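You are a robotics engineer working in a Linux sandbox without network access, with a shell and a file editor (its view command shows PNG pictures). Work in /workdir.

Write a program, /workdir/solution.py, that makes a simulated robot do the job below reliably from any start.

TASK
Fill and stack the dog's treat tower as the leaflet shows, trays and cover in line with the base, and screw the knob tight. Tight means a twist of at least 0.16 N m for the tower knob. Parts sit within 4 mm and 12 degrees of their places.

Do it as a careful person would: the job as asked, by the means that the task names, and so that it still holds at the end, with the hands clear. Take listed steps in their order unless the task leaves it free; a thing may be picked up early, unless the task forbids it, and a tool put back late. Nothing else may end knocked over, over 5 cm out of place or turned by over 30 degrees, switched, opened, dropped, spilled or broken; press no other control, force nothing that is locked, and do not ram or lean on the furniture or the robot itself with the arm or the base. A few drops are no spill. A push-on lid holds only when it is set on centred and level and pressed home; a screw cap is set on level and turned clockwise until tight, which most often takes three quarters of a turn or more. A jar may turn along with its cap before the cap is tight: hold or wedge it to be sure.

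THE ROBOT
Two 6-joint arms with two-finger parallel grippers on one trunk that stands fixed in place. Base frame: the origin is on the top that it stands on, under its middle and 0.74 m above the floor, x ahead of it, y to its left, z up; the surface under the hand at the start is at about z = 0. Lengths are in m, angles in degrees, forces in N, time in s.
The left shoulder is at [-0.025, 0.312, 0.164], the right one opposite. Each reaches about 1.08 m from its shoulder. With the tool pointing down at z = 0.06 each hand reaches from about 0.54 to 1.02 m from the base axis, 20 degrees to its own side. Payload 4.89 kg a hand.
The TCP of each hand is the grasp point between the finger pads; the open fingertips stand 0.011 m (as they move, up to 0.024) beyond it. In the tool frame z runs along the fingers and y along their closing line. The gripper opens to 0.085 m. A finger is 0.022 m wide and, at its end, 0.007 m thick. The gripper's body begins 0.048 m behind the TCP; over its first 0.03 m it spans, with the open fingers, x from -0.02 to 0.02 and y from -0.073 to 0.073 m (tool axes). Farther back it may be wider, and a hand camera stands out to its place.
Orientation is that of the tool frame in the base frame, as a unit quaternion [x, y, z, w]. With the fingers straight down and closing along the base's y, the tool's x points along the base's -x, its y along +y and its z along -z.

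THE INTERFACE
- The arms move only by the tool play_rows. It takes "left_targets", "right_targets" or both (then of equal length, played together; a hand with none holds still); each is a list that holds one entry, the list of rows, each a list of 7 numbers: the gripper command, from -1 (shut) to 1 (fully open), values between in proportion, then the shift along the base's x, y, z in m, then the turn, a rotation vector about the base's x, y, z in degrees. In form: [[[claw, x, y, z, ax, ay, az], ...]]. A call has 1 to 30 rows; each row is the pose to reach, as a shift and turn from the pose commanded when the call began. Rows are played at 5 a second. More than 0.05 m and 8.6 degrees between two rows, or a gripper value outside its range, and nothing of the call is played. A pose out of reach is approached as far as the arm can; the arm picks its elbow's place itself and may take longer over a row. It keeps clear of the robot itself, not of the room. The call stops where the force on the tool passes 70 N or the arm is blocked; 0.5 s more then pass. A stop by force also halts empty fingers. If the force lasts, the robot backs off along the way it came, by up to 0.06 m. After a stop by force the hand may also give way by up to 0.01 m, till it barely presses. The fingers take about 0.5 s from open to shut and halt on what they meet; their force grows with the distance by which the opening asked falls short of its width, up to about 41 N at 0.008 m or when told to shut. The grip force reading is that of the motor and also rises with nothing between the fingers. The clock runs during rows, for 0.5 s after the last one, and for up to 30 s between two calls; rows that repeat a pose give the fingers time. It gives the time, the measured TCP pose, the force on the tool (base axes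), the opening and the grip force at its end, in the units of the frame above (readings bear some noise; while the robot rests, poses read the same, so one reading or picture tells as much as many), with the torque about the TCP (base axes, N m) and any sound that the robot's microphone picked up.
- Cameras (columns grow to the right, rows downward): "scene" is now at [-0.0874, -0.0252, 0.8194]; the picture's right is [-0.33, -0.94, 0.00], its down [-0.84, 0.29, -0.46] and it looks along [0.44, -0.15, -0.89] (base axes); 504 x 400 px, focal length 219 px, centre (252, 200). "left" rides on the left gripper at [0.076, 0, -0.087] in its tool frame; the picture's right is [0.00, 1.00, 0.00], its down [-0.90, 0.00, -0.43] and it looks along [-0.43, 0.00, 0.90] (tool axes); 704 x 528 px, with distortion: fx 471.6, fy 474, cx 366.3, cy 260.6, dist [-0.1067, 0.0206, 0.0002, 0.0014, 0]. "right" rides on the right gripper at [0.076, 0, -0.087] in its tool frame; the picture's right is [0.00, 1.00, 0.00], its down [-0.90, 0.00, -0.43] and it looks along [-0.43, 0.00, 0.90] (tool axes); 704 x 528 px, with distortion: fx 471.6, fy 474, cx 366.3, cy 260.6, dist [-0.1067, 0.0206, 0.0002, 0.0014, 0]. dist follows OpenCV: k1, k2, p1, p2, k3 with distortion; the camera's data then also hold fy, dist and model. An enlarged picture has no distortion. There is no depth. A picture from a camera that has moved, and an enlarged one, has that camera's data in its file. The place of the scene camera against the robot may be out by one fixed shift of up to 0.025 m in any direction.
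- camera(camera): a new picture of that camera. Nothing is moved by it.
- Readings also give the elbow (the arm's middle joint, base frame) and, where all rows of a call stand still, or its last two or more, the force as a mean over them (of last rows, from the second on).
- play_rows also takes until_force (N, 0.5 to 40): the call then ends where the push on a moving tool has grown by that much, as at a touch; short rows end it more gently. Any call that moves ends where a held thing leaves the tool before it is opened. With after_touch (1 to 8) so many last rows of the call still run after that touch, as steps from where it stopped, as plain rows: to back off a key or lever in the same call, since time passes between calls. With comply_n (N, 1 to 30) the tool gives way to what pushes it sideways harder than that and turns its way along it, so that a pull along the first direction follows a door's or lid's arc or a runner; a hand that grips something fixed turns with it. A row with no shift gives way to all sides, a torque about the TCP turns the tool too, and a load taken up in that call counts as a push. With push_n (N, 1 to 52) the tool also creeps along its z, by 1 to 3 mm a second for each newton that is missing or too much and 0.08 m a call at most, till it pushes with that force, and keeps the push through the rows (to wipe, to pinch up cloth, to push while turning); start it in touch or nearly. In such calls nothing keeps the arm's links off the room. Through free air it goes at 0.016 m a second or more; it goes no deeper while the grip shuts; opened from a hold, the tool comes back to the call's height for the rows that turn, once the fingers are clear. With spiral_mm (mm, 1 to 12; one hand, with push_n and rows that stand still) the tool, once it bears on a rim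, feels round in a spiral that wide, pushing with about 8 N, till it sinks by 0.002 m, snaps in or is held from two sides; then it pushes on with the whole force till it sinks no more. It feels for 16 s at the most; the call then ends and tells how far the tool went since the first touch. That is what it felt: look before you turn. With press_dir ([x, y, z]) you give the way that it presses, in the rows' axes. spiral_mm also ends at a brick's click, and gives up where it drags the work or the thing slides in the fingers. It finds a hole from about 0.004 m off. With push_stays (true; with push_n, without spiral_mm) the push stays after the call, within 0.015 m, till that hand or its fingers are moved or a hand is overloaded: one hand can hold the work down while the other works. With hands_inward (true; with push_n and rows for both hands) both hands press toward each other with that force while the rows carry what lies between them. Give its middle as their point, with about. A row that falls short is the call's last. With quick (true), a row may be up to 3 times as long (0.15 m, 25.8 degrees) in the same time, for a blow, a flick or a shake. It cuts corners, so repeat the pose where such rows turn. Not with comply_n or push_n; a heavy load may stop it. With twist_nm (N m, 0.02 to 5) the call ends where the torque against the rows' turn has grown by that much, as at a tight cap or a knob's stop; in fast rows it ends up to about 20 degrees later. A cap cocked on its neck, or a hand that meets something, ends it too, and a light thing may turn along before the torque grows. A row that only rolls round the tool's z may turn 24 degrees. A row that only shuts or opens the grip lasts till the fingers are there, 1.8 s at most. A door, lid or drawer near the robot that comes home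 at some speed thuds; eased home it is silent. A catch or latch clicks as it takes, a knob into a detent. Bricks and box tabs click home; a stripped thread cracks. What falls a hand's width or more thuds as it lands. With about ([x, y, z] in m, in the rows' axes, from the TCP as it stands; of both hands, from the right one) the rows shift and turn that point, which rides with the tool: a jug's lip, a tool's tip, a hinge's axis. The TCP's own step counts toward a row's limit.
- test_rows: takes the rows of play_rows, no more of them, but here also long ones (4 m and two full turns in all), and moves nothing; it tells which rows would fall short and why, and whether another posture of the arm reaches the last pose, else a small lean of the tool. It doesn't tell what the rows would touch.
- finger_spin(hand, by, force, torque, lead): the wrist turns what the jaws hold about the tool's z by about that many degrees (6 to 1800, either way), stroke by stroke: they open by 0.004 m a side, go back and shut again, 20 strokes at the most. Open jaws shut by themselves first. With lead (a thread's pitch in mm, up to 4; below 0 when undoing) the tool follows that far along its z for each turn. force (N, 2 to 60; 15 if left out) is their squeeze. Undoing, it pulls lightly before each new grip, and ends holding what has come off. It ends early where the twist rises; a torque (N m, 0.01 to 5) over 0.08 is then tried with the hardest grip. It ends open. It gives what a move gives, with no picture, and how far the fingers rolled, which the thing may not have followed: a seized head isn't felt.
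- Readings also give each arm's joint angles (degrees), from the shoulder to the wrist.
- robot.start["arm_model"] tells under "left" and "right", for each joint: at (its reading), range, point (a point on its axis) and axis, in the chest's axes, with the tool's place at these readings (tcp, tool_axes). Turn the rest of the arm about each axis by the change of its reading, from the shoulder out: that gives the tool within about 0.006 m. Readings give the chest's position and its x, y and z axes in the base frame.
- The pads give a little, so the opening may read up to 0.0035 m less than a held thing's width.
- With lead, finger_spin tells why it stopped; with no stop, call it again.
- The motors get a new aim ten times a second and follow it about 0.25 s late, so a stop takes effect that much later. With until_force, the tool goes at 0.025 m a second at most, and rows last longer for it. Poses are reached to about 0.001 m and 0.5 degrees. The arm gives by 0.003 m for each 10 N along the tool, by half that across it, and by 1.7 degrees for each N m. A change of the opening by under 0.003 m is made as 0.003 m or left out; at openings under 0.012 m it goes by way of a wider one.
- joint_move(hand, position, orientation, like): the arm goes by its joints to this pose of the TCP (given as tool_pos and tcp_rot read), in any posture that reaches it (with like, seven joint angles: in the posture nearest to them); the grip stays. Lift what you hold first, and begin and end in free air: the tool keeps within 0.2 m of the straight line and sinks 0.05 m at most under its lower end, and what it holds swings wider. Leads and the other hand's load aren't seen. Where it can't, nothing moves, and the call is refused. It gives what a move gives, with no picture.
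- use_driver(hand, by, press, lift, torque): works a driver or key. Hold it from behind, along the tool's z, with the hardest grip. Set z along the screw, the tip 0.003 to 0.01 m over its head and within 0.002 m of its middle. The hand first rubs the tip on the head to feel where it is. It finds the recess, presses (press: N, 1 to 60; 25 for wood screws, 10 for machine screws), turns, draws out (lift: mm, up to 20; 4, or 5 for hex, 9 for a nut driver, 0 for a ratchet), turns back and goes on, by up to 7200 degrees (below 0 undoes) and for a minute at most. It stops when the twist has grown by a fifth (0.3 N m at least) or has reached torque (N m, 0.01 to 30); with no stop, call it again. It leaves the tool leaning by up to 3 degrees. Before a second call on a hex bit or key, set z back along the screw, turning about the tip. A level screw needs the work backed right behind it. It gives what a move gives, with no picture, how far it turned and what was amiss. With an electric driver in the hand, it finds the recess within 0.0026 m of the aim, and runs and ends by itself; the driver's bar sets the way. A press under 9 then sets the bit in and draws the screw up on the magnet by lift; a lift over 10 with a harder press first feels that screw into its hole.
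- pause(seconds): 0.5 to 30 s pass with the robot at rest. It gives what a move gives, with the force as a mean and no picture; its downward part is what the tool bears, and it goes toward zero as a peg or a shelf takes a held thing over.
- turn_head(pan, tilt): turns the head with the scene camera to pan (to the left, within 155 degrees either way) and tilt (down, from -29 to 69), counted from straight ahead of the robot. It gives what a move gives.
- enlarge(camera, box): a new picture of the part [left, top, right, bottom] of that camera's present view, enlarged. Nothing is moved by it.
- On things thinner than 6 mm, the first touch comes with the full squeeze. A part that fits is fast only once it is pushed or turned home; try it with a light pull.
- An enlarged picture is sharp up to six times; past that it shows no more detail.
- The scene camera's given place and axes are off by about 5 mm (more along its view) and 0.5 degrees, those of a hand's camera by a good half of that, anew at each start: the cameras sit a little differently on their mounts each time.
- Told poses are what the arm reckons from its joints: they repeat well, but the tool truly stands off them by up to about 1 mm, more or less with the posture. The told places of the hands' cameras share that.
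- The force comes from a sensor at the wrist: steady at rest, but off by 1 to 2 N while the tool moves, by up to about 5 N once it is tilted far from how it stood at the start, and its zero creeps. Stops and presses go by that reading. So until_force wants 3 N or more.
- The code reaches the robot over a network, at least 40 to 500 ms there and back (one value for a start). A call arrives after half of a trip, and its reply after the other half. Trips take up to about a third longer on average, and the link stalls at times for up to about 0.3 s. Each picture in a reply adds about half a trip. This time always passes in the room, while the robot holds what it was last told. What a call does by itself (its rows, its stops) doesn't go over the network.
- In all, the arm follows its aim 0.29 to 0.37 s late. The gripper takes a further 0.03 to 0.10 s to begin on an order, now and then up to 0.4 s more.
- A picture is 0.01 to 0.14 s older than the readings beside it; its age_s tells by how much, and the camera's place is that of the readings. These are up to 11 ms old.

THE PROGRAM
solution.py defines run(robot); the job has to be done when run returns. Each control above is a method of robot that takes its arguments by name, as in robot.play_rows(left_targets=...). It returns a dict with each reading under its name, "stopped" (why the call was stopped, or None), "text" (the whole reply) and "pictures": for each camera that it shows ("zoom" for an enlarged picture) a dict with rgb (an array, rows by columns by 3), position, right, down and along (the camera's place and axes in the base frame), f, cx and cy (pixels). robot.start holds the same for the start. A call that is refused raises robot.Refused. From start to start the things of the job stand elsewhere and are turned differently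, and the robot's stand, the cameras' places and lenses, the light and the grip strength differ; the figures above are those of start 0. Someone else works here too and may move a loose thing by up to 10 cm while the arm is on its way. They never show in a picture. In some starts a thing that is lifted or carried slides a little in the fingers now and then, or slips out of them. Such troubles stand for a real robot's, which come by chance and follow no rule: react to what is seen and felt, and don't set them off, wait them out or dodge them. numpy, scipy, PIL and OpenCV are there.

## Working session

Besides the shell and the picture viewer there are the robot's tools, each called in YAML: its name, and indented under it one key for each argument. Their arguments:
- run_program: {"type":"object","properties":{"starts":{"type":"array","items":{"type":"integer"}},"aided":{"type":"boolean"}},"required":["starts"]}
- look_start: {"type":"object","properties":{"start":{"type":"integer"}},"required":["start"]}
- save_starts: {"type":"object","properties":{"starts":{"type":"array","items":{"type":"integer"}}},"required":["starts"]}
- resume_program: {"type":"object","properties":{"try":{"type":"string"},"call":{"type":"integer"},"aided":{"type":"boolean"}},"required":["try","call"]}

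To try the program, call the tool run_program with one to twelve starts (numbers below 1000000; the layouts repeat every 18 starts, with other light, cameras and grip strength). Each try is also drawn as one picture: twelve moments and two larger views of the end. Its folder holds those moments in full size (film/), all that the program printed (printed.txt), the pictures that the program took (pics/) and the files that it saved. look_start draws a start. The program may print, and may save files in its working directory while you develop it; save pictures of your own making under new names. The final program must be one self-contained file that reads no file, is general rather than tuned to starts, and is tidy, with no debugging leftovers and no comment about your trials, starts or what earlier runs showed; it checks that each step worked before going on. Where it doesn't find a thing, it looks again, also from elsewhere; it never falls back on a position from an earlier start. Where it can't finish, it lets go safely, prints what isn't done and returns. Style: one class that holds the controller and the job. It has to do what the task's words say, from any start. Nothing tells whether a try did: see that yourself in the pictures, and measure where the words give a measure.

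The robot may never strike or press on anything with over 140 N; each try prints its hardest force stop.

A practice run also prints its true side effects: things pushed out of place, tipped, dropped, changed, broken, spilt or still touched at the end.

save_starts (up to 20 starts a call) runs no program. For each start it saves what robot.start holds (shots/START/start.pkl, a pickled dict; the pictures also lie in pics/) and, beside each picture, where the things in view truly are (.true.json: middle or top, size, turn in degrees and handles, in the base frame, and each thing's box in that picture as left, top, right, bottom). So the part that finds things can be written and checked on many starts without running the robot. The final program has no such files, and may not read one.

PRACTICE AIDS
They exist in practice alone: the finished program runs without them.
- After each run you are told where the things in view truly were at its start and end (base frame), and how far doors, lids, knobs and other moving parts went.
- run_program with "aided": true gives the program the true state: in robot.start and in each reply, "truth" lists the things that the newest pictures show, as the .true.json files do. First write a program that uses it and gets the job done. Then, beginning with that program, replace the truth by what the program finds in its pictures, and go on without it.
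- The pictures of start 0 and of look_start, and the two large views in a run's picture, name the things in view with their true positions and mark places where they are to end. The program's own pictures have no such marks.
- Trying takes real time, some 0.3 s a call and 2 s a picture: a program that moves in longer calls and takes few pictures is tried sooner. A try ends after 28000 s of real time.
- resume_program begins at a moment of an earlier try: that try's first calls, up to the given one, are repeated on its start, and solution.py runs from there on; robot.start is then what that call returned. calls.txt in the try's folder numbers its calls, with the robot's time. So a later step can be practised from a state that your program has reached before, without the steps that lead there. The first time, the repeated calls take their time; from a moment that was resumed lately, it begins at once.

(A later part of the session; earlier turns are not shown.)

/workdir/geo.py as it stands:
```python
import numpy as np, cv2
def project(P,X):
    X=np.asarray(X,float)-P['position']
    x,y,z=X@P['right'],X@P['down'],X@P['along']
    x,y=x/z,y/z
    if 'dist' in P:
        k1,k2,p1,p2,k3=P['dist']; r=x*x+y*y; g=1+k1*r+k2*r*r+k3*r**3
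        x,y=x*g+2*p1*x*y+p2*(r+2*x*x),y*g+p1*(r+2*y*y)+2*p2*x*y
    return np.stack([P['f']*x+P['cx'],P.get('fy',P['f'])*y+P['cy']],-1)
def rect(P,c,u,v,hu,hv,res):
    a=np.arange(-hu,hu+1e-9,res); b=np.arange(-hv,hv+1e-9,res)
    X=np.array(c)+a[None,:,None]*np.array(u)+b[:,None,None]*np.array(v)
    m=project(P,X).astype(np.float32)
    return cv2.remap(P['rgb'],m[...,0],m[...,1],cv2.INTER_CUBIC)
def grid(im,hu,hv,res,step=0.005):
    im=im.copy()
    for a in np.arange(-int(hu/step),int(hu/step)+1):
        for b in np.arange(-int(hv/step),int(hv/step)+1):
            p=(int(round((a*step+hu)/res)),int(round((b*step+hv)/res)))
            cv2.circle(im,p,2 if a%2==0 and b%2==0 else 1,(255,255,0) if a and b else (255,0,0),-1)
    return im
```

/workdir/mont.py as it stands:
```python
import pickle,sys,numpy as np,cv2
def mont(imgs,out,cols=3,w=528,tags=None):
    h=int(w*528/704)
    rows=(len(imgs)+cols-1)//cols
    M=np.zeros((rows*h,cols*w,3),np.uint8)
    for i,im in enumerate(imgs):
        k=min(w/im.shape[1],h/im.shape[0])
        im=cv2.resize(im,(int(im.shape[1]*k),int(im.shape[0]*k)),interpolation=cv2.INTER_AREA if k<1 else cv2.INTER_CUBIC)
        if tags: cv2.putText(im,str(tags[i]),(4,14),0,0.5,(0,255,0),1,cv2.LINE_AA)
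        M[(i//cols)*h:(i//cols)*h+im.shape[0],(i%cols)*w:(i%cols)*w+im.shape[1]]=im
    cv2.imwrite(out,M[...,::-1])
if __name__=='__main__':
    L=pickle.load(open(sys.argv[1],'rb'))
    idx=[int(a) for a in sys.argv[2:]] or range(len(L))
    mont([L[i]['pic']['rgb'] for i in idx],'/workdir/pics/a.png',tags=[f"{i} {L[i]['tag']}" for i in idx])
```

View /workdir/pics/a.png

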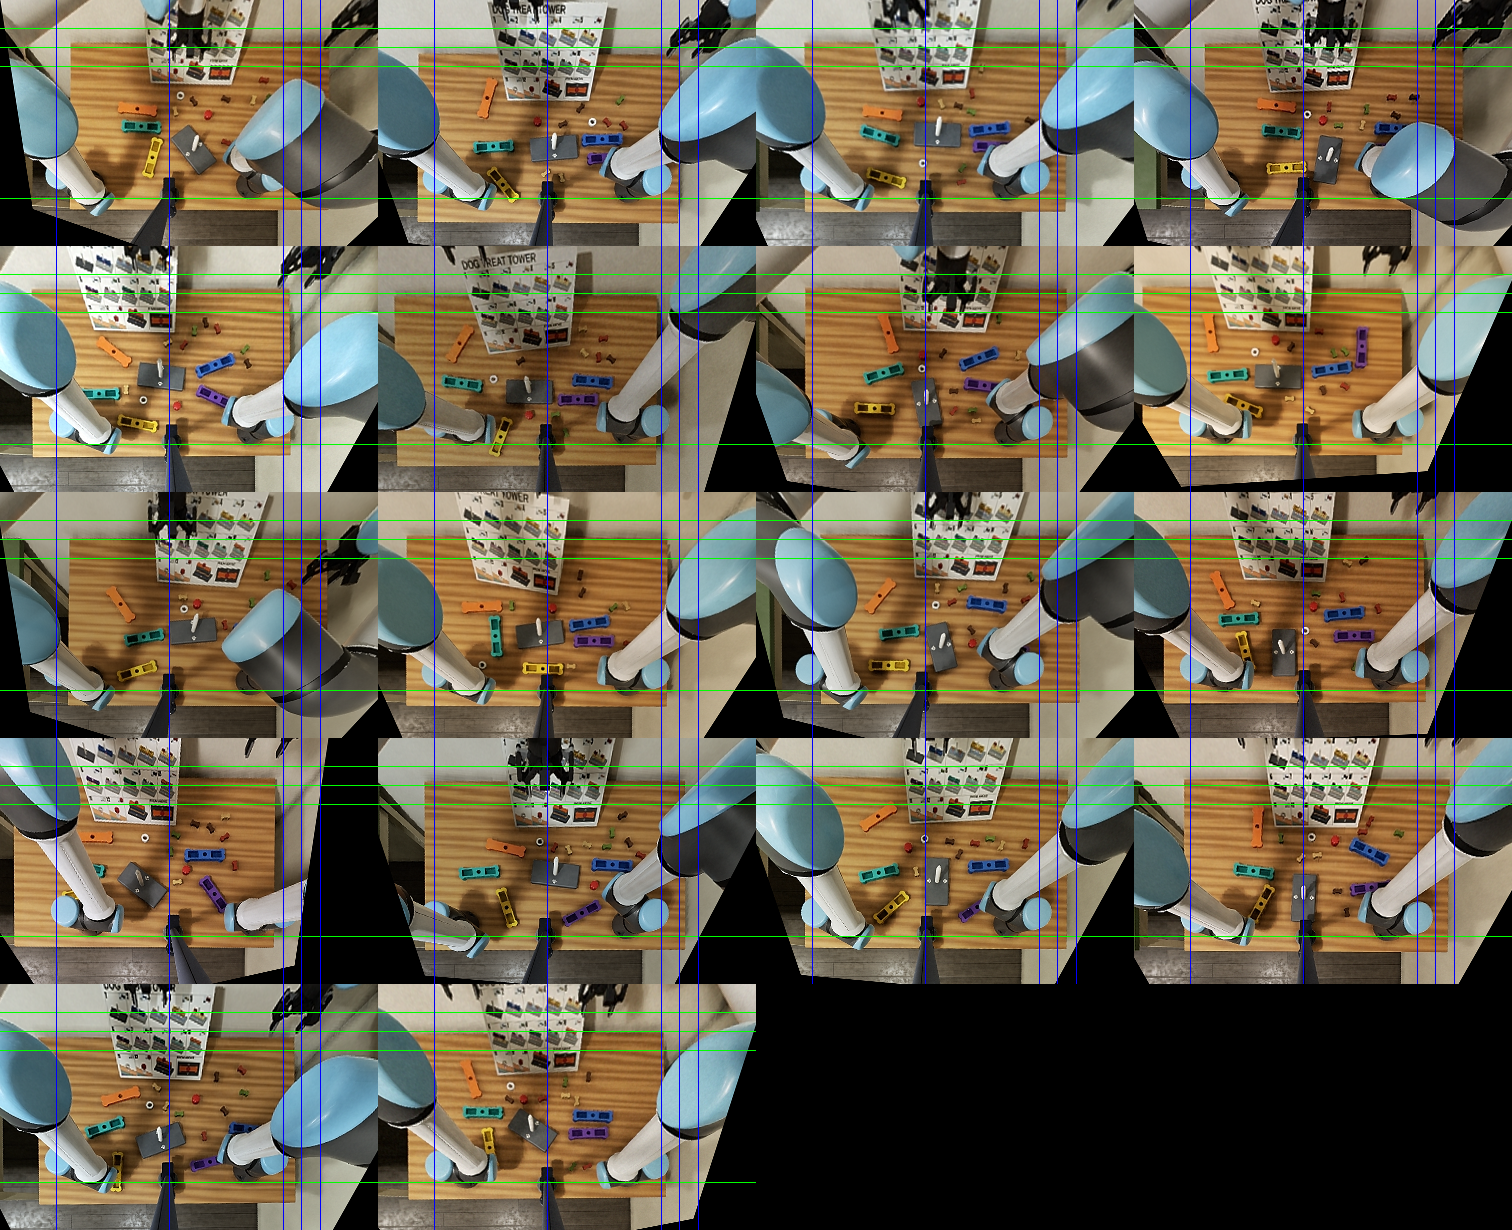

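```bash
cd /workdir
mkdir -p src; cat > src/0_head.py <<'E'
"""Fills and stacks the dog's treat tower as its leaflet shows, and screws the knob tight.

Poses are 4 x 4 matrices in the robot's base frame. A part's frame lies in the middle of its
underside, with x along its length.
"""
from types import SimpleNamespace

import cv2
import numpy as np
from scipy.optimize import least_squares
from scipy.spatial.transform import Rotation

# The leaflet's steps: each tray with the colour of its two treats, then cover, washer and knob.
LAYERS = (("blue", "beige"), ("yellow", "red"), ("purple", "green"), ("teal", "brown"))

# Length, width and height of the parts.
SIZE = {
    "base": (0.240, 0.120, 0.024),
    "tray": (0.204, 0.058, 0.023),
    "cover": (0.204, 0.058, 0.012),
    "treat": (0.046, 0.024, 0.016),
    "washer": (0.038, 0.038, 0.010),
    "knob": (0.042, 0.042, 0.028),
    "leaflet": (0.420, 0.185, 0.265),
}
POST_TOP, POST_SHOULDER, POST_RADIUS = 0.153, 0.137, 0.010
POCKET_X, POCKET_DEPTH = 0.058, 0.019
THREAD_PITCH_MM = 2.0

# The robot: the side on which each arm's links are set off, the links' lengths and the hand.
SIDE = {"left": -1, "right": 1}
SHOULDER_Z, UPPER_ARM, FOREARM = 0.164, 0.425, 0.392
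WRIST_ASIDE, WRIST_LINK, HAND_LENGTH = 0.134, 0.100, 0.242
FULL_OPENING = 0.085
FINGERTIP = ((0.0, 0.0125, 0.029, 0.042, 0.055, 0.068, 0.085), (0.0237, 0.0242, 0.0236, 0.0223, 0.0199, 0.0167, 0.011))
DOWN = np.diag([-1.0, 1.0, -1.0, 1.0])


class TreatTower:
    """The robot's controller and the job."""

    class Trouble(Exception):
        """A step did not work."""

    def __init__(self, robot):
        self.robot = robot
        self.state = robot.start
        self.random = np.random.default_rng(0)
        self.foot = {hand: np.array([*robot.start["arm_model"][hand]["point"][0][:2], 0.0]) for hand in SIDE}
        self.opening = dict.fromkeys(SIDE, FULL_OPENING)
        self.mount = dict.fromkeys(SIDE)
        self.held = None
        self.loose = []
        self.base = None
        self.leaflet = None
        self.height = SIZE["base"][2]
        self.far_edge, self.right_edge = np.inf, -np.inf
        self.outlines = {kind: self.outline(kind) for kind in SIZE}

    # ---------------------------------------------------------------- poses

    @staticmethod
    def pose(x=0.0, y=0.0, z=0.0, yaw=0.0, pitch=0.0):
        """A shift, followed by turns in degrees about z and then about the turned y."""
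        pose = np.eye(4)
        pose[:3, :3] = Rotation.from_euler("ZY", [yaw, pitch], degrees=True).as_matrix()
        pose[:3, 3] = x, y, z
        return pose

    @staticmethod
    def nudge(step):
        """The pose of a shift and a rotation vector, given as six numbers."""
        pose = np.eye(4)
        pose[:3, :3] = cv2.Rodrigues(np.array(step[3:6], float))[0]
        pose[:3, 3] = step[:3]
        return pose

    @staticmethod
    def apply(pose, points):
        return np.asarray(points) @ np.swapaxes(pose[..., :3, :3], -1, -2) + pose[..., None, :3, 3]

    @staticmethod
    def yaw(pose):
        return float(np.degrees(np.arctan2(pose[1, 0], pose[0, 0])))

    @staticmethod
    def wrap(angle, period=360.0):
        return (angle + period / 2) % period - period / 2

    @staticmethod
    def apart(a, b):
        """The level distance between two poses."""
        return float(np.linalg.norm(a[:2, 3] - b[:2, 3]))

    def raised(self, pose, by):
        return self.pose(z=by) @ pose

E
cat > src/1_arm.py <<'E'
    # ---------------------------------------------------------------- the arms and the room

    def joints(self, hand, tools):
        """The arm's posture, elbow up, for each of the tool poses."""
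        side, up = SIDE[hand], np.array([0.0, 0.0, 1.0])
        shoulder = self.foot[hand] + SHOULDER_Z * up
        wrist = tools[:, :3, 3] - HAND_LENGTH * tools[:, :3, 2] - shoulder
        radius = np.hypot(wrist[:, 0], wrist[:, 1])
        heading = np.arctan2(wrist[:, 1], wrist[:, 0]) - side * np.arcsin(np.minimum(WRIST_ASIDE / radius, 1))
        ahead = np.stack([np.cos(heading), np.sin(heading), 0 * heading], 1)
        aside = side * np.cross(up, ahead)
        link = side * np.cross(tools[:, :3, 2], aside)
        link /= np.linalg.norm(link, axis=1, keepdims=True)
        forearm_end = wrist - WRIST_LINK * link - WRIST_ASIDE * aside
        along, height = np.sum(forearm_end * ahead, 1), forearm_end[:, 2]
        bend = np.arccos(np.clip((along**2 + height**2 - UPPER_ARM**2 - FOREARM**2) / (2 * UPPER_ARM * FOREARM), -1, 1))
        lift = np.arctan2(along, height) - np.arctan2(FOREARM * np.sin(bend), UPPER_ARM + FOREARM * np.cos(bend))
        elbow = UPPER_ARM * (np.sin(lift)[:, None] * ahead + np.cos(lift)[:, None] * up)
        roll = np.degrees(np.arctan2(np.sum(link * tools[:, :3, 1], 1), -np.sum(link * tools[:, :3, 0], 1)))
        valid = (radius > WRIST_ASIDE + 0.02) & (np.abs(roll) < 164) & (np.abs(np.degrees(bend) - 88) < 72)
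        return SimpleNamespace(shoulder=shoulder + 0 * elbow, elbow=shoulder + elbow, wrist=shoulder + forearm_end,
                               aside=aside, link=link, heading=np.degrees(heading), roll=roll, valid=valid)

    def arm_spheres(self, hand, arm):
        """Spheres (x, y, z, radius) round the arm's links: those near the trunk, and the outer ones."""
        def chain(start, end, count, radius):
            centres = np.linspace(start, end, count, axis=1)
            return np.concatenate([centres, np.full((*centres.shape[:2], 1), radius)], 2)

        foot, aside = self.foot[hand] + 0 * arm.shoulder, arm.aside
        inner = (chain(foot, foot + [0, 0, 0.02], 2, 0.076),
                 chain(foot + [0, 0, 0.06], arm.shoulder + [0, 0, 0.02], 5, 0.064),
                 chain(arm.shoulder + 0.05 * aside, arm.shoulder + 0.16 * aside, 4, 0.068),
                 chain(arm.shoulder + 0.138 * aside, arm.elbow + 0.138 * aside, 10, 0.056))
        outer = (chain(arm.elbow + 0.16 * aside, arm.elbow + 0.01 * aside, 4, 0.068),
                 chain(arm.elbow + 0.007 * aside, arm.wrist + 0.007 * aside, 9, 0.048),
                 chain(arm.wrist - 0.02 * aside, arm.wrist + 0.07 * aside, 3, 0.047),
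                 chain(arm.wrist + WRIST_ASIDE * aside - 0.025 * arm.link,
                       arm.wrist + WRIST_ASIDE * aside + WRIST_LINK * arm.link, 4, 0.047))
        return np.concatenate(inner, 1), np.concatenate(outer, 1)

    def hand_spheres(self, opening, load=None):
        """Spheres round the wrist, the hand's camera and plug, the fingers and the load, in the tool frame."""
        tip, half = np.interp(opening, *FINGERTIP), opening / 2
        spheres = [(0, 0, z, 0.042) for z in (-0.27, -0.21, -0.18, -0.15, -0.12)]
        spheres += [(0, 0, -0.075, 0.028), (0.082, 0, -0.095, 0.021), (0.052, 0, -0.112, 0.014),
                    (-0.043, 0, -0.088, 0.019), (-0.043, 0, -0.103, 0.019)]
        for side in (-1, 1):
            spheres += [(0, side * 0.049, -0.07, 0.022), (0, side * (half + 0.014), tip - 0.054, 0.019),
                        (0, side * (half + 0.005), tip - 0.028, 0.013)]
            spheres += [(x, side * (half + 0.004), tip - 0.007, 0.007) for x in (-0.006, 0.006)]
        if load is not None:
            length, width, height = SIZE[load.kind]
            radius = height / 2
            xs = np.linspace(radius - length / 2, length / 2 - radius, int(length / 0.025) + 1)
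            centres = [(x, side * (width / 2 - radius), radius) for x in xs for side in (-1, 1)]
            spheres += [(*centre, radius) for centre in self.apply(load.pose, centres)]
        return np.array(spheres, float)

    def box(self, frame, length, width, bottom, top):
        """A box that stands on a frame's origin, as its middle's pose and its half size."""
        return frame @ self.pose(z=(bottom + top) / 2), np.array([length, width, top - bottom]) / 2

    def part_box(self, kind, pose):
        return self.box(pose, *SIZE[kind][:2], 0, SIZE[kind][2])

    def tower_boxes(self):
        if self.base is None:
            return []
        return [self.part_box("base", self.base), self.box(self.base, *SIZE["tray"][:2], 0, self.height),
                self.box(self.base, 2 * POST_RADIUS, 2 * POST_RADIUS, 0, POST_TOP)]

    def fixed_boxes(self):
        """The head with its mast, and the leaflet with its prop."""
        boxes = [self.box(self.pose(), 0.15, 0.10, 0, 0.11), self.box(self.pose(x=0.015, pitch=-13), 0.05, 0.05, 0, 0.8),
                 self.box(self.pose(x=-0.15), 0.18, 0.16, 0.7, 0.95)]
        if self.leaflet is not None:
            width, depth, height = SIZE["leaflet"]
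            card = self.leaflet @ self.pose(yaw=90, pitch=np.degrees(np.arctan2(depth, height))) @ self.pose(x=0.08)
            boxes += [self.box(card, 0.17, width + 0.02, 0, np.hypot(depth, height) + 0.01)]
        return boxes

    def clearance(self, hand, tools, opening, load=None, boxes=(), floor=-np.inf):
        """The least room that the arm, its hand and the load have over these tool poses; negative if out of reach.

        Besides the robot, the walls and the leaflet, it counts the given boxes and a level floor."""
        arm = self.joints(hand, tools)
        if not arm.valid.all():
            return -1.0

        def gap(a, b):
            squares = (np.sum(a[..., :3] ** 2, -1)[..., None] + np.sum(b[..., :3] ** 2, -1)[..., None, :]
                       - 2 * a[..., :3] @ np.swapaxes(b[..., :3], -1, -2))
            return (np.sqrt(np.abs(squares)) - a[..., 3, None] - b[..., None, :, 3]).min()

        def whole(name, posture, poses, spheres):
            radii = np.broadcast_to(spheres[:, 3:], (len(poses), len(spheres), 1))
            return (*self.arm_spheres(name, posture), np.concatenate([self.apply(poses, spheres[:, :3]), radii], 2))

        inner, outer, tool = whole(hand, arm, tools, self.hand_spheres(opening, load))
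        other = self.other(hand)
        rest = (self.tool(other) if self.base is None else self.park_pose(other))[None]
        neighbour = np.concatenate(whole(other, self.joints(other, rest), rest, self.hand_spheres(FULL_OPENING)), 1)
        moving = np.concatenate([inner[:, 7:], outer, tool], 1).reshape(-1, 4)
        gaps = [gap(moving, neighbour[0]) - 0.012, gap(np.concatenate([outer[:, -4:], tool], 1), inner) - 0.012,
                gap(tool[:, 3:], outer[:, 4:13]), (moving[:, 2] - moving[:, 3]).min() - floor,
                self.far_edge - (moving[:, 0] + moving[:, 3]).max(),
                (moving[:, 1] - moving[:, 3]).min() - self.right_edge + 0.17]
        boxes = [(box, 0.008) for box in self.fixed_boxes()] + [(box, 0.0) for box in boxes]
        for (middle, half), allowance in boxes:
            outside = np.maximum(np.abs((moving[:, :3] - middle[:3, 3]) @ middle[:3, :3]) - half, 0)
            gaps.append((np.linalg.norm(outside, axis=1) - moving[:, 3]).min() - allowance)
        return float(min(gaps))

    def to_polar(self, hand, tool):
        """A tool pose as bearing and distance from the arm's foot, height, yaw against the bearing, and lean."""
        x, y, z = tool[:3, 3] - self.foot[hand]
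        bearing = np.degrees(np.arctan2(y, x)) + 90 * -SIDE[hand]
        bearing = self.wrap(bearing) + 90 * SIDE[hand]
        axis = np.cross(DOWN[:3, 2], tool[:3, 2])
        lean = axis / np.sinc(np.arccos(np.clip(-tool[2, 2], -1, 1)) / np.pi)
        yaw = self.yaw(self.nudge([0, 0, 0, *-lean]) @ tool @ DOWN)
        arm = self.joints(hand, tool[None])
        expected = self.wrap(arm.heading[0] - bearing) - arm.roll[0]
        turn = expected + self.wrap(yaw - bearing - expected)
        return np.array([bearing, np.hypot(x, y), z, turn, *np.degrees(self.pose(yaw=-yaw)[:2, :3] @ lean)])

    def from_polar(self, hand, polar):
        bearing, radius, z, turn = polar[:, :4].T
        lean = Rotation.from_rotvec(np.c_[polar[:, 4:], 0 * z], degrees=True)
        tools = np.tile(np.eye(4), (len(polar), 1, 1))
        tools[:, :3, :3] = (Rotation.from_rotvec(np.outer(bearing + turn, [0, 0, 1]), degrees=True) * lean).as_matrix()
        tools[:, :3, 3] = self.foot[hand] + np.c_[radius * np.cos(np.radians(bearing)), radius * np.sin(np.radians(bearing)), z]
        return tools @ DOWN

    @staticmethod
    def polar_length(a, b):
        """The length of a move in metres, where turning counts as the way that takes as long."""
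        step = b - a
        shift = np.linalg.norm([np.radians(step[0]) * max(a[1], b[1]), step[1], step[2]])
        return float(np.hypot(shift, 0.005 * np.linalg.norm([step[0] + step[3], step[4], step[5]])))

    def route(self, hand, start, goal, opening, load=None):
        """The corners, in polar form, of a clear way between two tool poses; None if there is none."""
        def room(tools):
            return self.clearance(hand, tools, opening, load, self.tower_boxes(), floor=0.022)

        def clear(a, b):
            key = (a.tobytes(), b.tobytes())
            if key not in checked:
                tools = self.from_polar(hand, np.linspace(a, b, int(self.polar_length(a, b) / 0.015) + 2))
                checked[key] = room(tools[::4]) >= wanted and room(tools) >= wanted
            return checked[key]

        checked = {}
        wanted = min(0.014, room(start[None]) - 0.001, room(goal[None]) - 0.001)
        if wanted < -0.5:
            return None
        first, last = self.to_polar(hand, start), self.to_polar(hand, goal)
        ways = [[first, last]]
        if not clear(first, last):
            top = max(first[2], last[2])
            for z in (top, top + 0.04, top + 0.08, top + 0.14, top + 0.22):
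                over = [np.r_[end[:2], z, end[3:]] for end in (first, last)]
                ways += [[first, over[0], last], [first, over[1], last], [first, *over, last]]
                for _ in range(40):
                    shares = np.sort(self.random.uniform(size=(2, 6)), axis=0)
                    vias = first + shares * (last - first) + self.random.normal(size=(2, 6)) * [12, 0.08, 0, 25, 0, 0]
                    vias[:, 2] = z
                    ways += [[first, vias[0], last], [first, *vias, last], [first, over[0], *vias, over[1], last]]
            ways.sort(key=lambda way: sum(self.polar_length(a, b) + 0.04 for a, b in zip(way, way[1:])))
        return next((way for way in ways if all(clear(a, b) for a, b in zip(way, way[1:]))), None)

    def park_pose(self, hand):
        """High over the arm's foot, where the arm is out of the other's way and hides little of the table."""
        return self.from_polar(hand, np.array([[SIDE[hand] * 118.0, 0.215, 0.66, SIDE[hand] * -40.0, 0, 0]]))[0]

    @staticmethod
    def other(hand):
        return "left" if hand == "right" else "right"

E
cat > src/2_move.py <<'E'
    # ---------------------------------------------------------------- moving

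    def tool(self, hand):
        pose = np.eye(4)
        pose[:3, :3] = Rotation.from_quat(self.state[f"{hand}_tcp_rot"]).as_matrix()
        pose[:3, 3] = self.state[f"{hand}_tool_pos"]
        return pose

    def width(self, hand):
        return self.state[f"{hand}_width"]

    def play(self, hand, tools, **options):
        """Plays the tool poses as rows. Returns why the robot stopped, or None."""
        claw = 2 * self.opening[hand] / FULL_OPENING - 1
        origin = self.tool(hand)
        for first in range(0, len(tools), 30):
            chunk = np.array(tools[first:first + 30])
            turns = Rotation.from_matrix(chunk[:, :3, :3] @ origin[:3, :3].T).as_rotvec(degrees=True)
            jumps = np.flatnonzero(np.linalg.norm(turns, axis=1) > 170)
            if len(jumps):
                cut = first + jumps[0]
                return self.play(hand, tools[first:cut], **options) or self.play(hand, tools[cut:], **options)
            rows = np.c_[np.full(len(chunk), claw), chunk[:, :3, 3] - origin[:3, 3], turns]
            self.state = self.robot.play_rows(**{f"{hand}_targets": [rows.tolist()]}, **options)
            if self.state["stopped"]:
                return self.state["stopped"]
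            origin = chunk[-1]
        return None

    @staticmethod
    def eased(length, step):
        """Shares of a way, one for each row, that begin and end gently and keep the rows under a step."""
        count = int(np.ceil(length / step)) + 2
        speeds = np.minimum(np.minimum(np.arange(count) + 0.5, np.arange(count)[::-1] + 0.5) / 2, 1)
        return np.cumsum(speeds) / speeds.sum()

    def line(self, start, goal, shares):
        turn = Rotation.from_matrix(goal[:3, :3] @ start[:3, :3].T).as_rotvec()
        tools = np.tile(start, (len(shares), 1, 1))
        tools[:, :3, :3] = Rotation.from_rotvec(np.outer(shares, turn)).as_matrix() @ start[:3, :3]
        tools[:, :3, 3] += np.outer(shares, goal[:3, 3] - start[:3, 3])
        return tools

    def slide(self, hand, goal, step=0.02, **options):
        """A straight move. Returns why the robot stopped, or None."""
        start = self.tool(hand)
        turn = np.degrees(Rotation.from_matrix(goal[:3, :3] @ start[:3, :3].T).magnitude())
        length = max(np.linalg.norm(goal[:3, 3] - start[:3, 3]), turn * step / 6)
        return self.play(hand, self.line(start, goal, self.eased(length, step)), **options)

    def travel(self, hand, goal):
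        """Brings the tool to a pose by a clear way."""
        way = self.route(hand, self.tool(hand), goal, max(self.opening[hand], self.width(hand)), self.held)
        if way is None:
            raise self.Trouble(f"the {hand} hand has no clear way")
        step = 0.035 if self.held is None else 0.025
        polar = [a + np.outer(self.eased(self.polar_length(a, b), step), b - a) for a, b in zip(way, way[1:])]
        stopped = self.play(hand, self.from_polar(hand, np.concatenate(polar)))
        if stopped or np.linalg.norm(self.tool(hand)[:3, 3] - goal[:3, 3]) > 0.005:
            raise self.Trouble(f"the {hand} hand didn't get there ({stopped or 'out of reach'})")

    def grip(self, hand, opening):
        """Moves the fingers alone and returns the width that they reach."""
        self.opening[hand] = opening
        self.play(hand, [self.tool(hand)] * 3)
        return self.width(hand)

    def park(self, hand):
        if np.linalg.norm(self.tool(hand)[:3, 3] - self.park_pose(hand)[:3, 3]) > 0.01:
            self.travel(hand, self.park_pose(hand))

E
cat > src/3_see.py <<'E'
    def outline(self, kind):
        return None
E
cat > build.sh <<'E'
cd /workdir; cat src/*.py > tower.py
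E
sh build.sh; python3 - <<'E'
import pickle,numpy as np,time
from types import SimpleNamespace
from tower import *
for s in range(18):
    d=pickle.load(open(f'shots/{s}/start.pkl','rb'))
    T=TreatTower(SimpleNamespace(start=d))
    out=[]
    for h in SIDE:
        t=T.tool(h); a=T.joints(h,t[None])
        assert np.abs(T.from_polar(h,T.to_polar(h,t)[None])[0]-t).max()<1e-6
        out.append((round(a.heading[0]*SIDE[h]-d[h+'_joint angles'][0],1),round(a.roll[0]*SIDE[h]-d[h+'_joint angles'][6],1)))
        t0=time.time(); w=T.route(h,t,T.park_pose(h),0.085); out.append((len(w),round(time.time()-t0,3),round(T.clearance(h,T.park_pose(h)[None],.085),3)))
    if s%3==0: print(s,np.array(out[0]),out[1],np.array(out[2]),out[3])
a=T.joints('right',T.park_pose('right')[None]); print(a,T.park_pose('right')[:3,3])
t=T.pose(.3,.1,.1,yaw=100,pitch=20)@DOWN; print(T.to_polar('left',t),np.abs(T.from_polar('left',T.to_polar('left',t)[None])[0]-t).max())
E
```

```text
0 [-0. -0.] (3, 0.036, 0.085) [0. 0.] (2, 0.009, 0.085)
3 [0. 0.] (3, 0.029, 0.085) [-0. -0.] (2, 0.008, 0.085)
6 [ 0.  -0.1] (3, 0.028, 0.085) [-0. -0.] (2, 0.007, 0.085)
9 [ 0.  -0.1] (2, 0.008, 0.085) [-0.  0.] (2, 0.008, 0.085)
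12 [0. 0.] (2, 0.011, 0.085) [0. 0.] (2, 0.008, 0.085)
15 [-0. -0.] (2, 0.008, 0.085) [-0. -0.] (2, 0.009, 0.085)
namespace(shoulder=array([[ 0.06 , -0.42 ,  0.164]]), elbow=array([[ 0.03522367, -0.5529779 ,  0.5668995 ]]), wrist=array([[ 0.07247988, -0.35301883,  0.902     ]]), aside=array([[-0.98308181,  0.183167  ,  0.        ]]), link=array([[0.183167  , 0.98308181, 0.        ]]), heading=array([79.44571696]), roll=array([1.44571696]), valid=array([ True])) [-0.04093639 -0.23016627  0.66      ]
[-5.31301024e+01  4.00000000e-01  1.00000000e-01  1.53130102e+02
 -6.26806534e-15  2.00000000e+01] 2.7755575615628914e-16
```

```bash
cd /workdir; python3 - <<'E'
import re
p='src/1_arm.py'; s=open(p).read()
s=s.replace("[[SIDE[hand] * 118.0, 0.215, 0.66, SIDE[hand] * -40.0, 0, 0]]","[[SIDE[hand] * 124.0, 0.22, 0.70, SIDE[hand] * -40.0, 0, 0]]")
s=s.replace("rest = (self.tool(other) if self.base is None else self.park_pose(other))[None]","rest = self.rest[other][None]")
open(p,'w').write(s)
p='src/2_move.py'; s=open(p).read()
s=s.replace("            self.travel(hand, self.park_pose(hand))\n","            self.travel(hand, self.park_pose(hand))\n        self.rest[hand] = self.park_pose(hand)\n")
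open(p,'w').write(s)
p='src/0_head.py'; s=open(p).read()
s=s.replace("        self.mount = dict.fromkeys(SIDE)\n","        self.rest = {hand: self.tool(hand) for hand in SIDE}\n        self.mount = dict.fromkeys(SIDE)\n")
open(p,'w').write(s)
E
sh build.sh
cat > solution.py <<'E'
import sys,os,time,pickle; sys.path.insert(0,'/workdir')
from tower import *
import geo
def run(robot):
    T=TreatTower(robot); log=[]
    for h in SIDE: T.slide(h,T.raised(T.tool(h),0.45-T.tool(h)[2,3]),0.04)
    for h in ('right','left'): T.park(h)
    robot.turn_head(pan=0,tilt=62)
    r=robot.camera(camera='scene'); P=r['pictures']['scene']; log.append(dict(tag='scene',pic=P,truth=r.get('truth')))
    def zoom(c,hx,hy,tag):
        uv=geo.project(P,[[c[0]+a*hx,c[1]+b*hy,c[2]] for a in(-1,1) for b in(-1,1)])
        b=np.clip(np.r_[uv.min(0),uv.max(0)],0,[504,400,504,400]).round().astype(int).tolist()
        r=robot.enlarge(camera='scene',box=b); log.append(dict(tag=tag,pic=r['pictures']['zoom'],truth=r.get('truth'),box=b))
    zoom([0.4,-0.08,0],0.48,0.7,'wide')
    for x in (0.12,0.36,0.6):
        for y in (-0.54,-0.18,0.18,0.5): zoom([x,y,0],0.17,0.23,'tile')
    zoom([0.68,0,0.13],0.16,0.36,'leaflet')
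    for h in ('right','left'):
        s=SIDE[h]
        for x,y,z in ((0.4,-0.05*s,0.3),(0.45,-0.3*s,0.2),(0.42,-0.15*s,0.2)):
            T.travel(h,T.pose(x,y,z,yaw=s*30)@DOWN)
            r=robot.camera(camera=h); log.append(dict(tag=h,pic=r['pictures'][h],truth=r.get('truth'),tool=T.tool(h)))
        T.slide(h,T.raised(T.tool(h),0.15)); T.park(h)
    pickle.dump(log,open('log.pkl','wb'))
E
```

```text
(no output)
```

run_program:
  starts: [0,5,9]
  aided: true

```text
start 0: the program ran to its end; ended at 67 s after 38 calls; force stops 0; side effects: none; picture: runs/008_start0/film.png
truly, at the start (base frame, m): tower base middle [0.237, -0.122, 0.077], turned 38.0 degrees; blue swing tray middle [0.336, -0.509, 0.012], turned -95.0 degrees; beige bone treat middle [0.495, -0.429, 0.008], turned 167.0 degrees; beige bone treat middle [0.438, -0.026, 0.008], turned -168.0 degrees; yellow swing tray middle [0.195, 0.089, 0.012], turned 164.0 degrees; red bone treat middle [0.279, -0.29, 0.008], turned -108.0 degrees; red bone treat middle [0.599, -0.484, 0.008], turned -99.0 degrees; green bone treat middle [0.503, -0.504, 0.008], turned -29.0 degrees; green bone treat middle [0.428, -0.662, 0.008], turned 93.0 degrees; teal swing tray middle [0.355, 0.148, 0.012], turned -93.0 degrees; brown bone treat middle [0.491, -0.122, 0.008], turned -142.0 degrees; brown bone treat middle [0.503, -0.288, 0.008], turned 66.0 degrees; orange tower cover middle [0.451, 0.17, 0.006], turned -96.0 degrees; thick washer middle [0.521, -0.053, 0.005], turned -7.0 degrees; tower knob middle [0.417, -0.196, 0.014], turned -111.0 degrees; leaflet middle [0.683, -0.11, 0.133], turned -91.0 degrees
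truly, at the end (base frame, m): tower base middle [0.237, -0.122, 0.077], turned 38.0 degrees; blue swing tray middle [0.336, -0.509, 0.012], turned -95.0 degrees; beige bone treat middle [0.495, -0.429, 0.008], turned 167.0 degrees; beige bone treat middle [0.438, -0.026, 0.008], turned -168.0 degrees; yellow swing tray middle [0.195, 0.089, 0.012], turned 164.0 degrees; red bone treat middle [0.279, -0.29, 0.008], turned -108.0 degrees; red bone treat middle [0.599, -0.484, 0.008], turned -99.0 degrees; purple swing tray middle [0.196, -0.453, 0.012], turned -97.0 degrees; green bone treat middle [0.503, -0.504, 0.008], turned -29.0 degrees; green bone treat middle [0.428, -0.662, 0.008], turned 93.0 degrees; teal swing tray middle [0.355, 0.148, 0.012], turned -93.0 degrees; brown bone treat middle [0.491, -0.122, 0.008], turned -142.0 degrees; brown bone treat middle [0.503, -0.288, 0.008], turned 66.0 degrees; orange tower cover middle [0.451, 0.17, 0.006], turned -96.0 degrees; thick washer middle [0.521, -0.053, 0.005], turned -7.0 degrees; tower knob middle [0.417, -0.196, 0.014], turned -111.0 degrees

start 5: the program ran to its end; ended at 67 s after 38 calls; force stops 0; side effects: none; picture: runs/008_start5/film.png
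truly, at the start (base frame, m): tower base middle [0.258, 0.083, 0.077], turned -91.0 degrees; blue swing tray middle [0.309, -0.239, 0.012], turned -95.0 degrees; beige bone treat middle [0.577, -0.191, 0.008], turned 97.0 degrees; beige bone treat middle [0.456, -0.2, 0.008], turned 44.0 degrees; yellow swing tray middle [0.029, 0.23, 0.012], turned -22.0 degrees; red bone treat middle [0.529, -0.298, 0.008], turned -84.0 degrees; red bone treat middle [0.435, -0.273, 0.008], turned 4.0 degrees; purple swing tray middle [0.216, -0.164, 0.012], turned -90.0 degrees; green bone treat middle [0.049, -0.103, 0.008], turned -164.0 degrees; green bone treat middle [0.144, -0.049, 0.008], turned 99.0 degrees; teal swing tray middle [0.3, 0.424, 0.012], turned -99.0 degrees; brown bone treat middle [0.425, -0.338, 0.008], turned 51.0 degrees; brown bone treat middle [0.418, 0.127, 0.008], turned -58.0 degrees; orange tower cover middle [0.507, 0.437, 0.006], turned 148.0 degrees; thick washer middle [0.327, 0.267, 0.005], turned 69.0 degrees; tower knob middle [0.139, 0.085, 0.014], turned -101.0 degrees
truly, at the end (base frame, m): tower base middle [0.258, 0.083, 0.077], turned -91.0 degrees; blue swing tray middle [0.309, -0.239, 0.012], turned -95.0 degrees; beige bone treat middle [0.577, -0.191, 0.008], turned 97.0 degrees; beige bone treat middle [0.456, -0.2, 0.008], turned 44.0 degrees; yellow swing tray middle [0.029, 0.23, 0.012], turned -22.0 degrees; red bone treat middle [0.529, -0.298, 0.008], turned -84.0 degrees; red bone treat middle [0.435, -0.273, 0.008], turned 4.0 degrees; purple swing tray middle [0.216, -0.164, 0.012], turned -90.0 degrees; green bone treat middle [0.049, -0.103, 0.008], turned -164.0 degrees; green bone treat middle [0.144,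 -0.049, 0.008], turned 99.0 degrees; teal swing tray middle [0.3, 0.424, 0.012], turned -99.0 degrees; brown bone treat middle [0.425, -0.338, 0.008], turned 51.0 degrees; brown bone treat middle [0.418, 0.127, 0.008], turned -58.0 degrees; orange tower cover middle [0.507, 0.437, 0.006], turned 148.0 degrees; thick washer middle [0.327, 0.267, 0.005], turned 69.0 degrees; tower knob middle [0.139, 0.085, 0.014], turned -101.0 degrees

start 9: the program ran to its end; ended at 68 s after 38 calls; force stops 0; side effects: none; picture: runs/008_start9/film.png
truly, at the start (base frame, m): tower base middle [0.296, 0.036, 0.077], turned -82.0 degrees; blue swing tray middle [0.353, -0.215, 0.012], turned 98.0 degrees; beige bone treat middle [0.447, -0.407, 0.008], turned -153.0 degrees; beige bone treat middle [0.135, -0.123, 0.008], turned 91.0 degrees; yellow swing tray middle [0.12, 0.021, 0.012], turned 88.0 degrees; red bone treat middle [0.256, -0.42, 0.008], turned -102.0 degrees; purple swing tray middle [0.262, -0.239, 0.012], turned -90.0 degrees; green bone treat middle [0.44, -0.342, 0.008], turned 131.0 degrees; green bone treat middle [0.445, 0.182, 0.008], turned 1.0 degrees; teal swing tray middle [0.283, 0.26, 0.012], turned 4.0 degrees; brown bone treat middle [0.606, -0.17, 0.008], turned -11.0 degrees; brown bone treat middle [0.515, -0.181, 0.008], turned 150.0 degrees; orange tower cover middle [0.439, 0.334, 0.006], turned -87.0 degrees; thick washer middle [0.14, 0.332, 0.005], turned -2.0 degrees; tower knob middle [0.429, -0.029, 0.014], turned -107.0 degrees; leaflet middle [0.637, 0.138, 0.133], turned -100.0 degrees
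truly, at the end (base frame, m): tower base middle [0.296, 0.036, 0.077], turned -82.0 degrees; blue swing tray middle [0.353, -0.215, 0.012], turned 98.0 degrees; beige bone treat middle [0.447, -0.407, 0.008], turned -153.0 degrees; beige bone treat middle [0.135, -0.123, 0.008], turned 91.0 degrees; yellow swing tray middle [0.12, 0.021, 0.012], turned 88.0 degrees; red bone treat middle [0.117, -0.296, 0.008], turned -46.0 degrees; red bone treat middle [0.256, -0.42, 0.008], turned -102.0 degrees; purple swing tray middle [0.262, -0.239, 0.012], turned -90.0 degrees; green bone treat middle [0.44, -0.342, 0.008], turned 131.0 degrees; green bone treat middle [0.445, 0.182, 0.008], turned 1.0 degrees; teal swing tray middle [0.283, 0.26, 0.012], turned 4.0 degrees; brown bone treat middle [0.606, -0.17, 0.008], turned -11.0 degrees; brown bone treat middle [0.515, -0.181, 0.008], turned 150.0 degrees; orange tower cover middle [0.439, 0.334, 0.006], turned -87.0 degrees; thick washer middle [0.14, 0.332, 0.005], turned -2.0 degrees; tower knob middle [0.429, -0.029, 0.014], turned -107.0 degrees
```

```bash
cd /workdir; python3 - <<'E'
import pickle
from mont import mont
ims=[]
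for s in (0,5,9):
    L=pickle.load(open(f'runs/008_start{s}/log.pkl','rb'))
    ims+=[L[1]['pic']['rgb'],L[2]['pic']['rgb'],L[14]['pic']['rgb']]
    print([round(l['pic']['f']) for l in L[:15]],L[0]['pic']['position'])
mont(ims,'pics/a.png',w=500)
E
```

```text
[219, 261, 721, 811, 805, 735, 842, 935, 935, 848, 959, 1061, 1061, 976, 627] [-0.0821 -0.      0.8202]
[197, 261, 725, 814, 814, 735, 848, 936, 928, 848, 973, 1056, 1056, 973, 624] [-8.23e-02  1.00e-04  8.20e-01]
[208, 262, 723, 813, 807, 733, 839, 936, 936, 853, 962, 1059, 1059, 971, 624] [-8.230e-02 -2.000e-04  8.201e-01]
```

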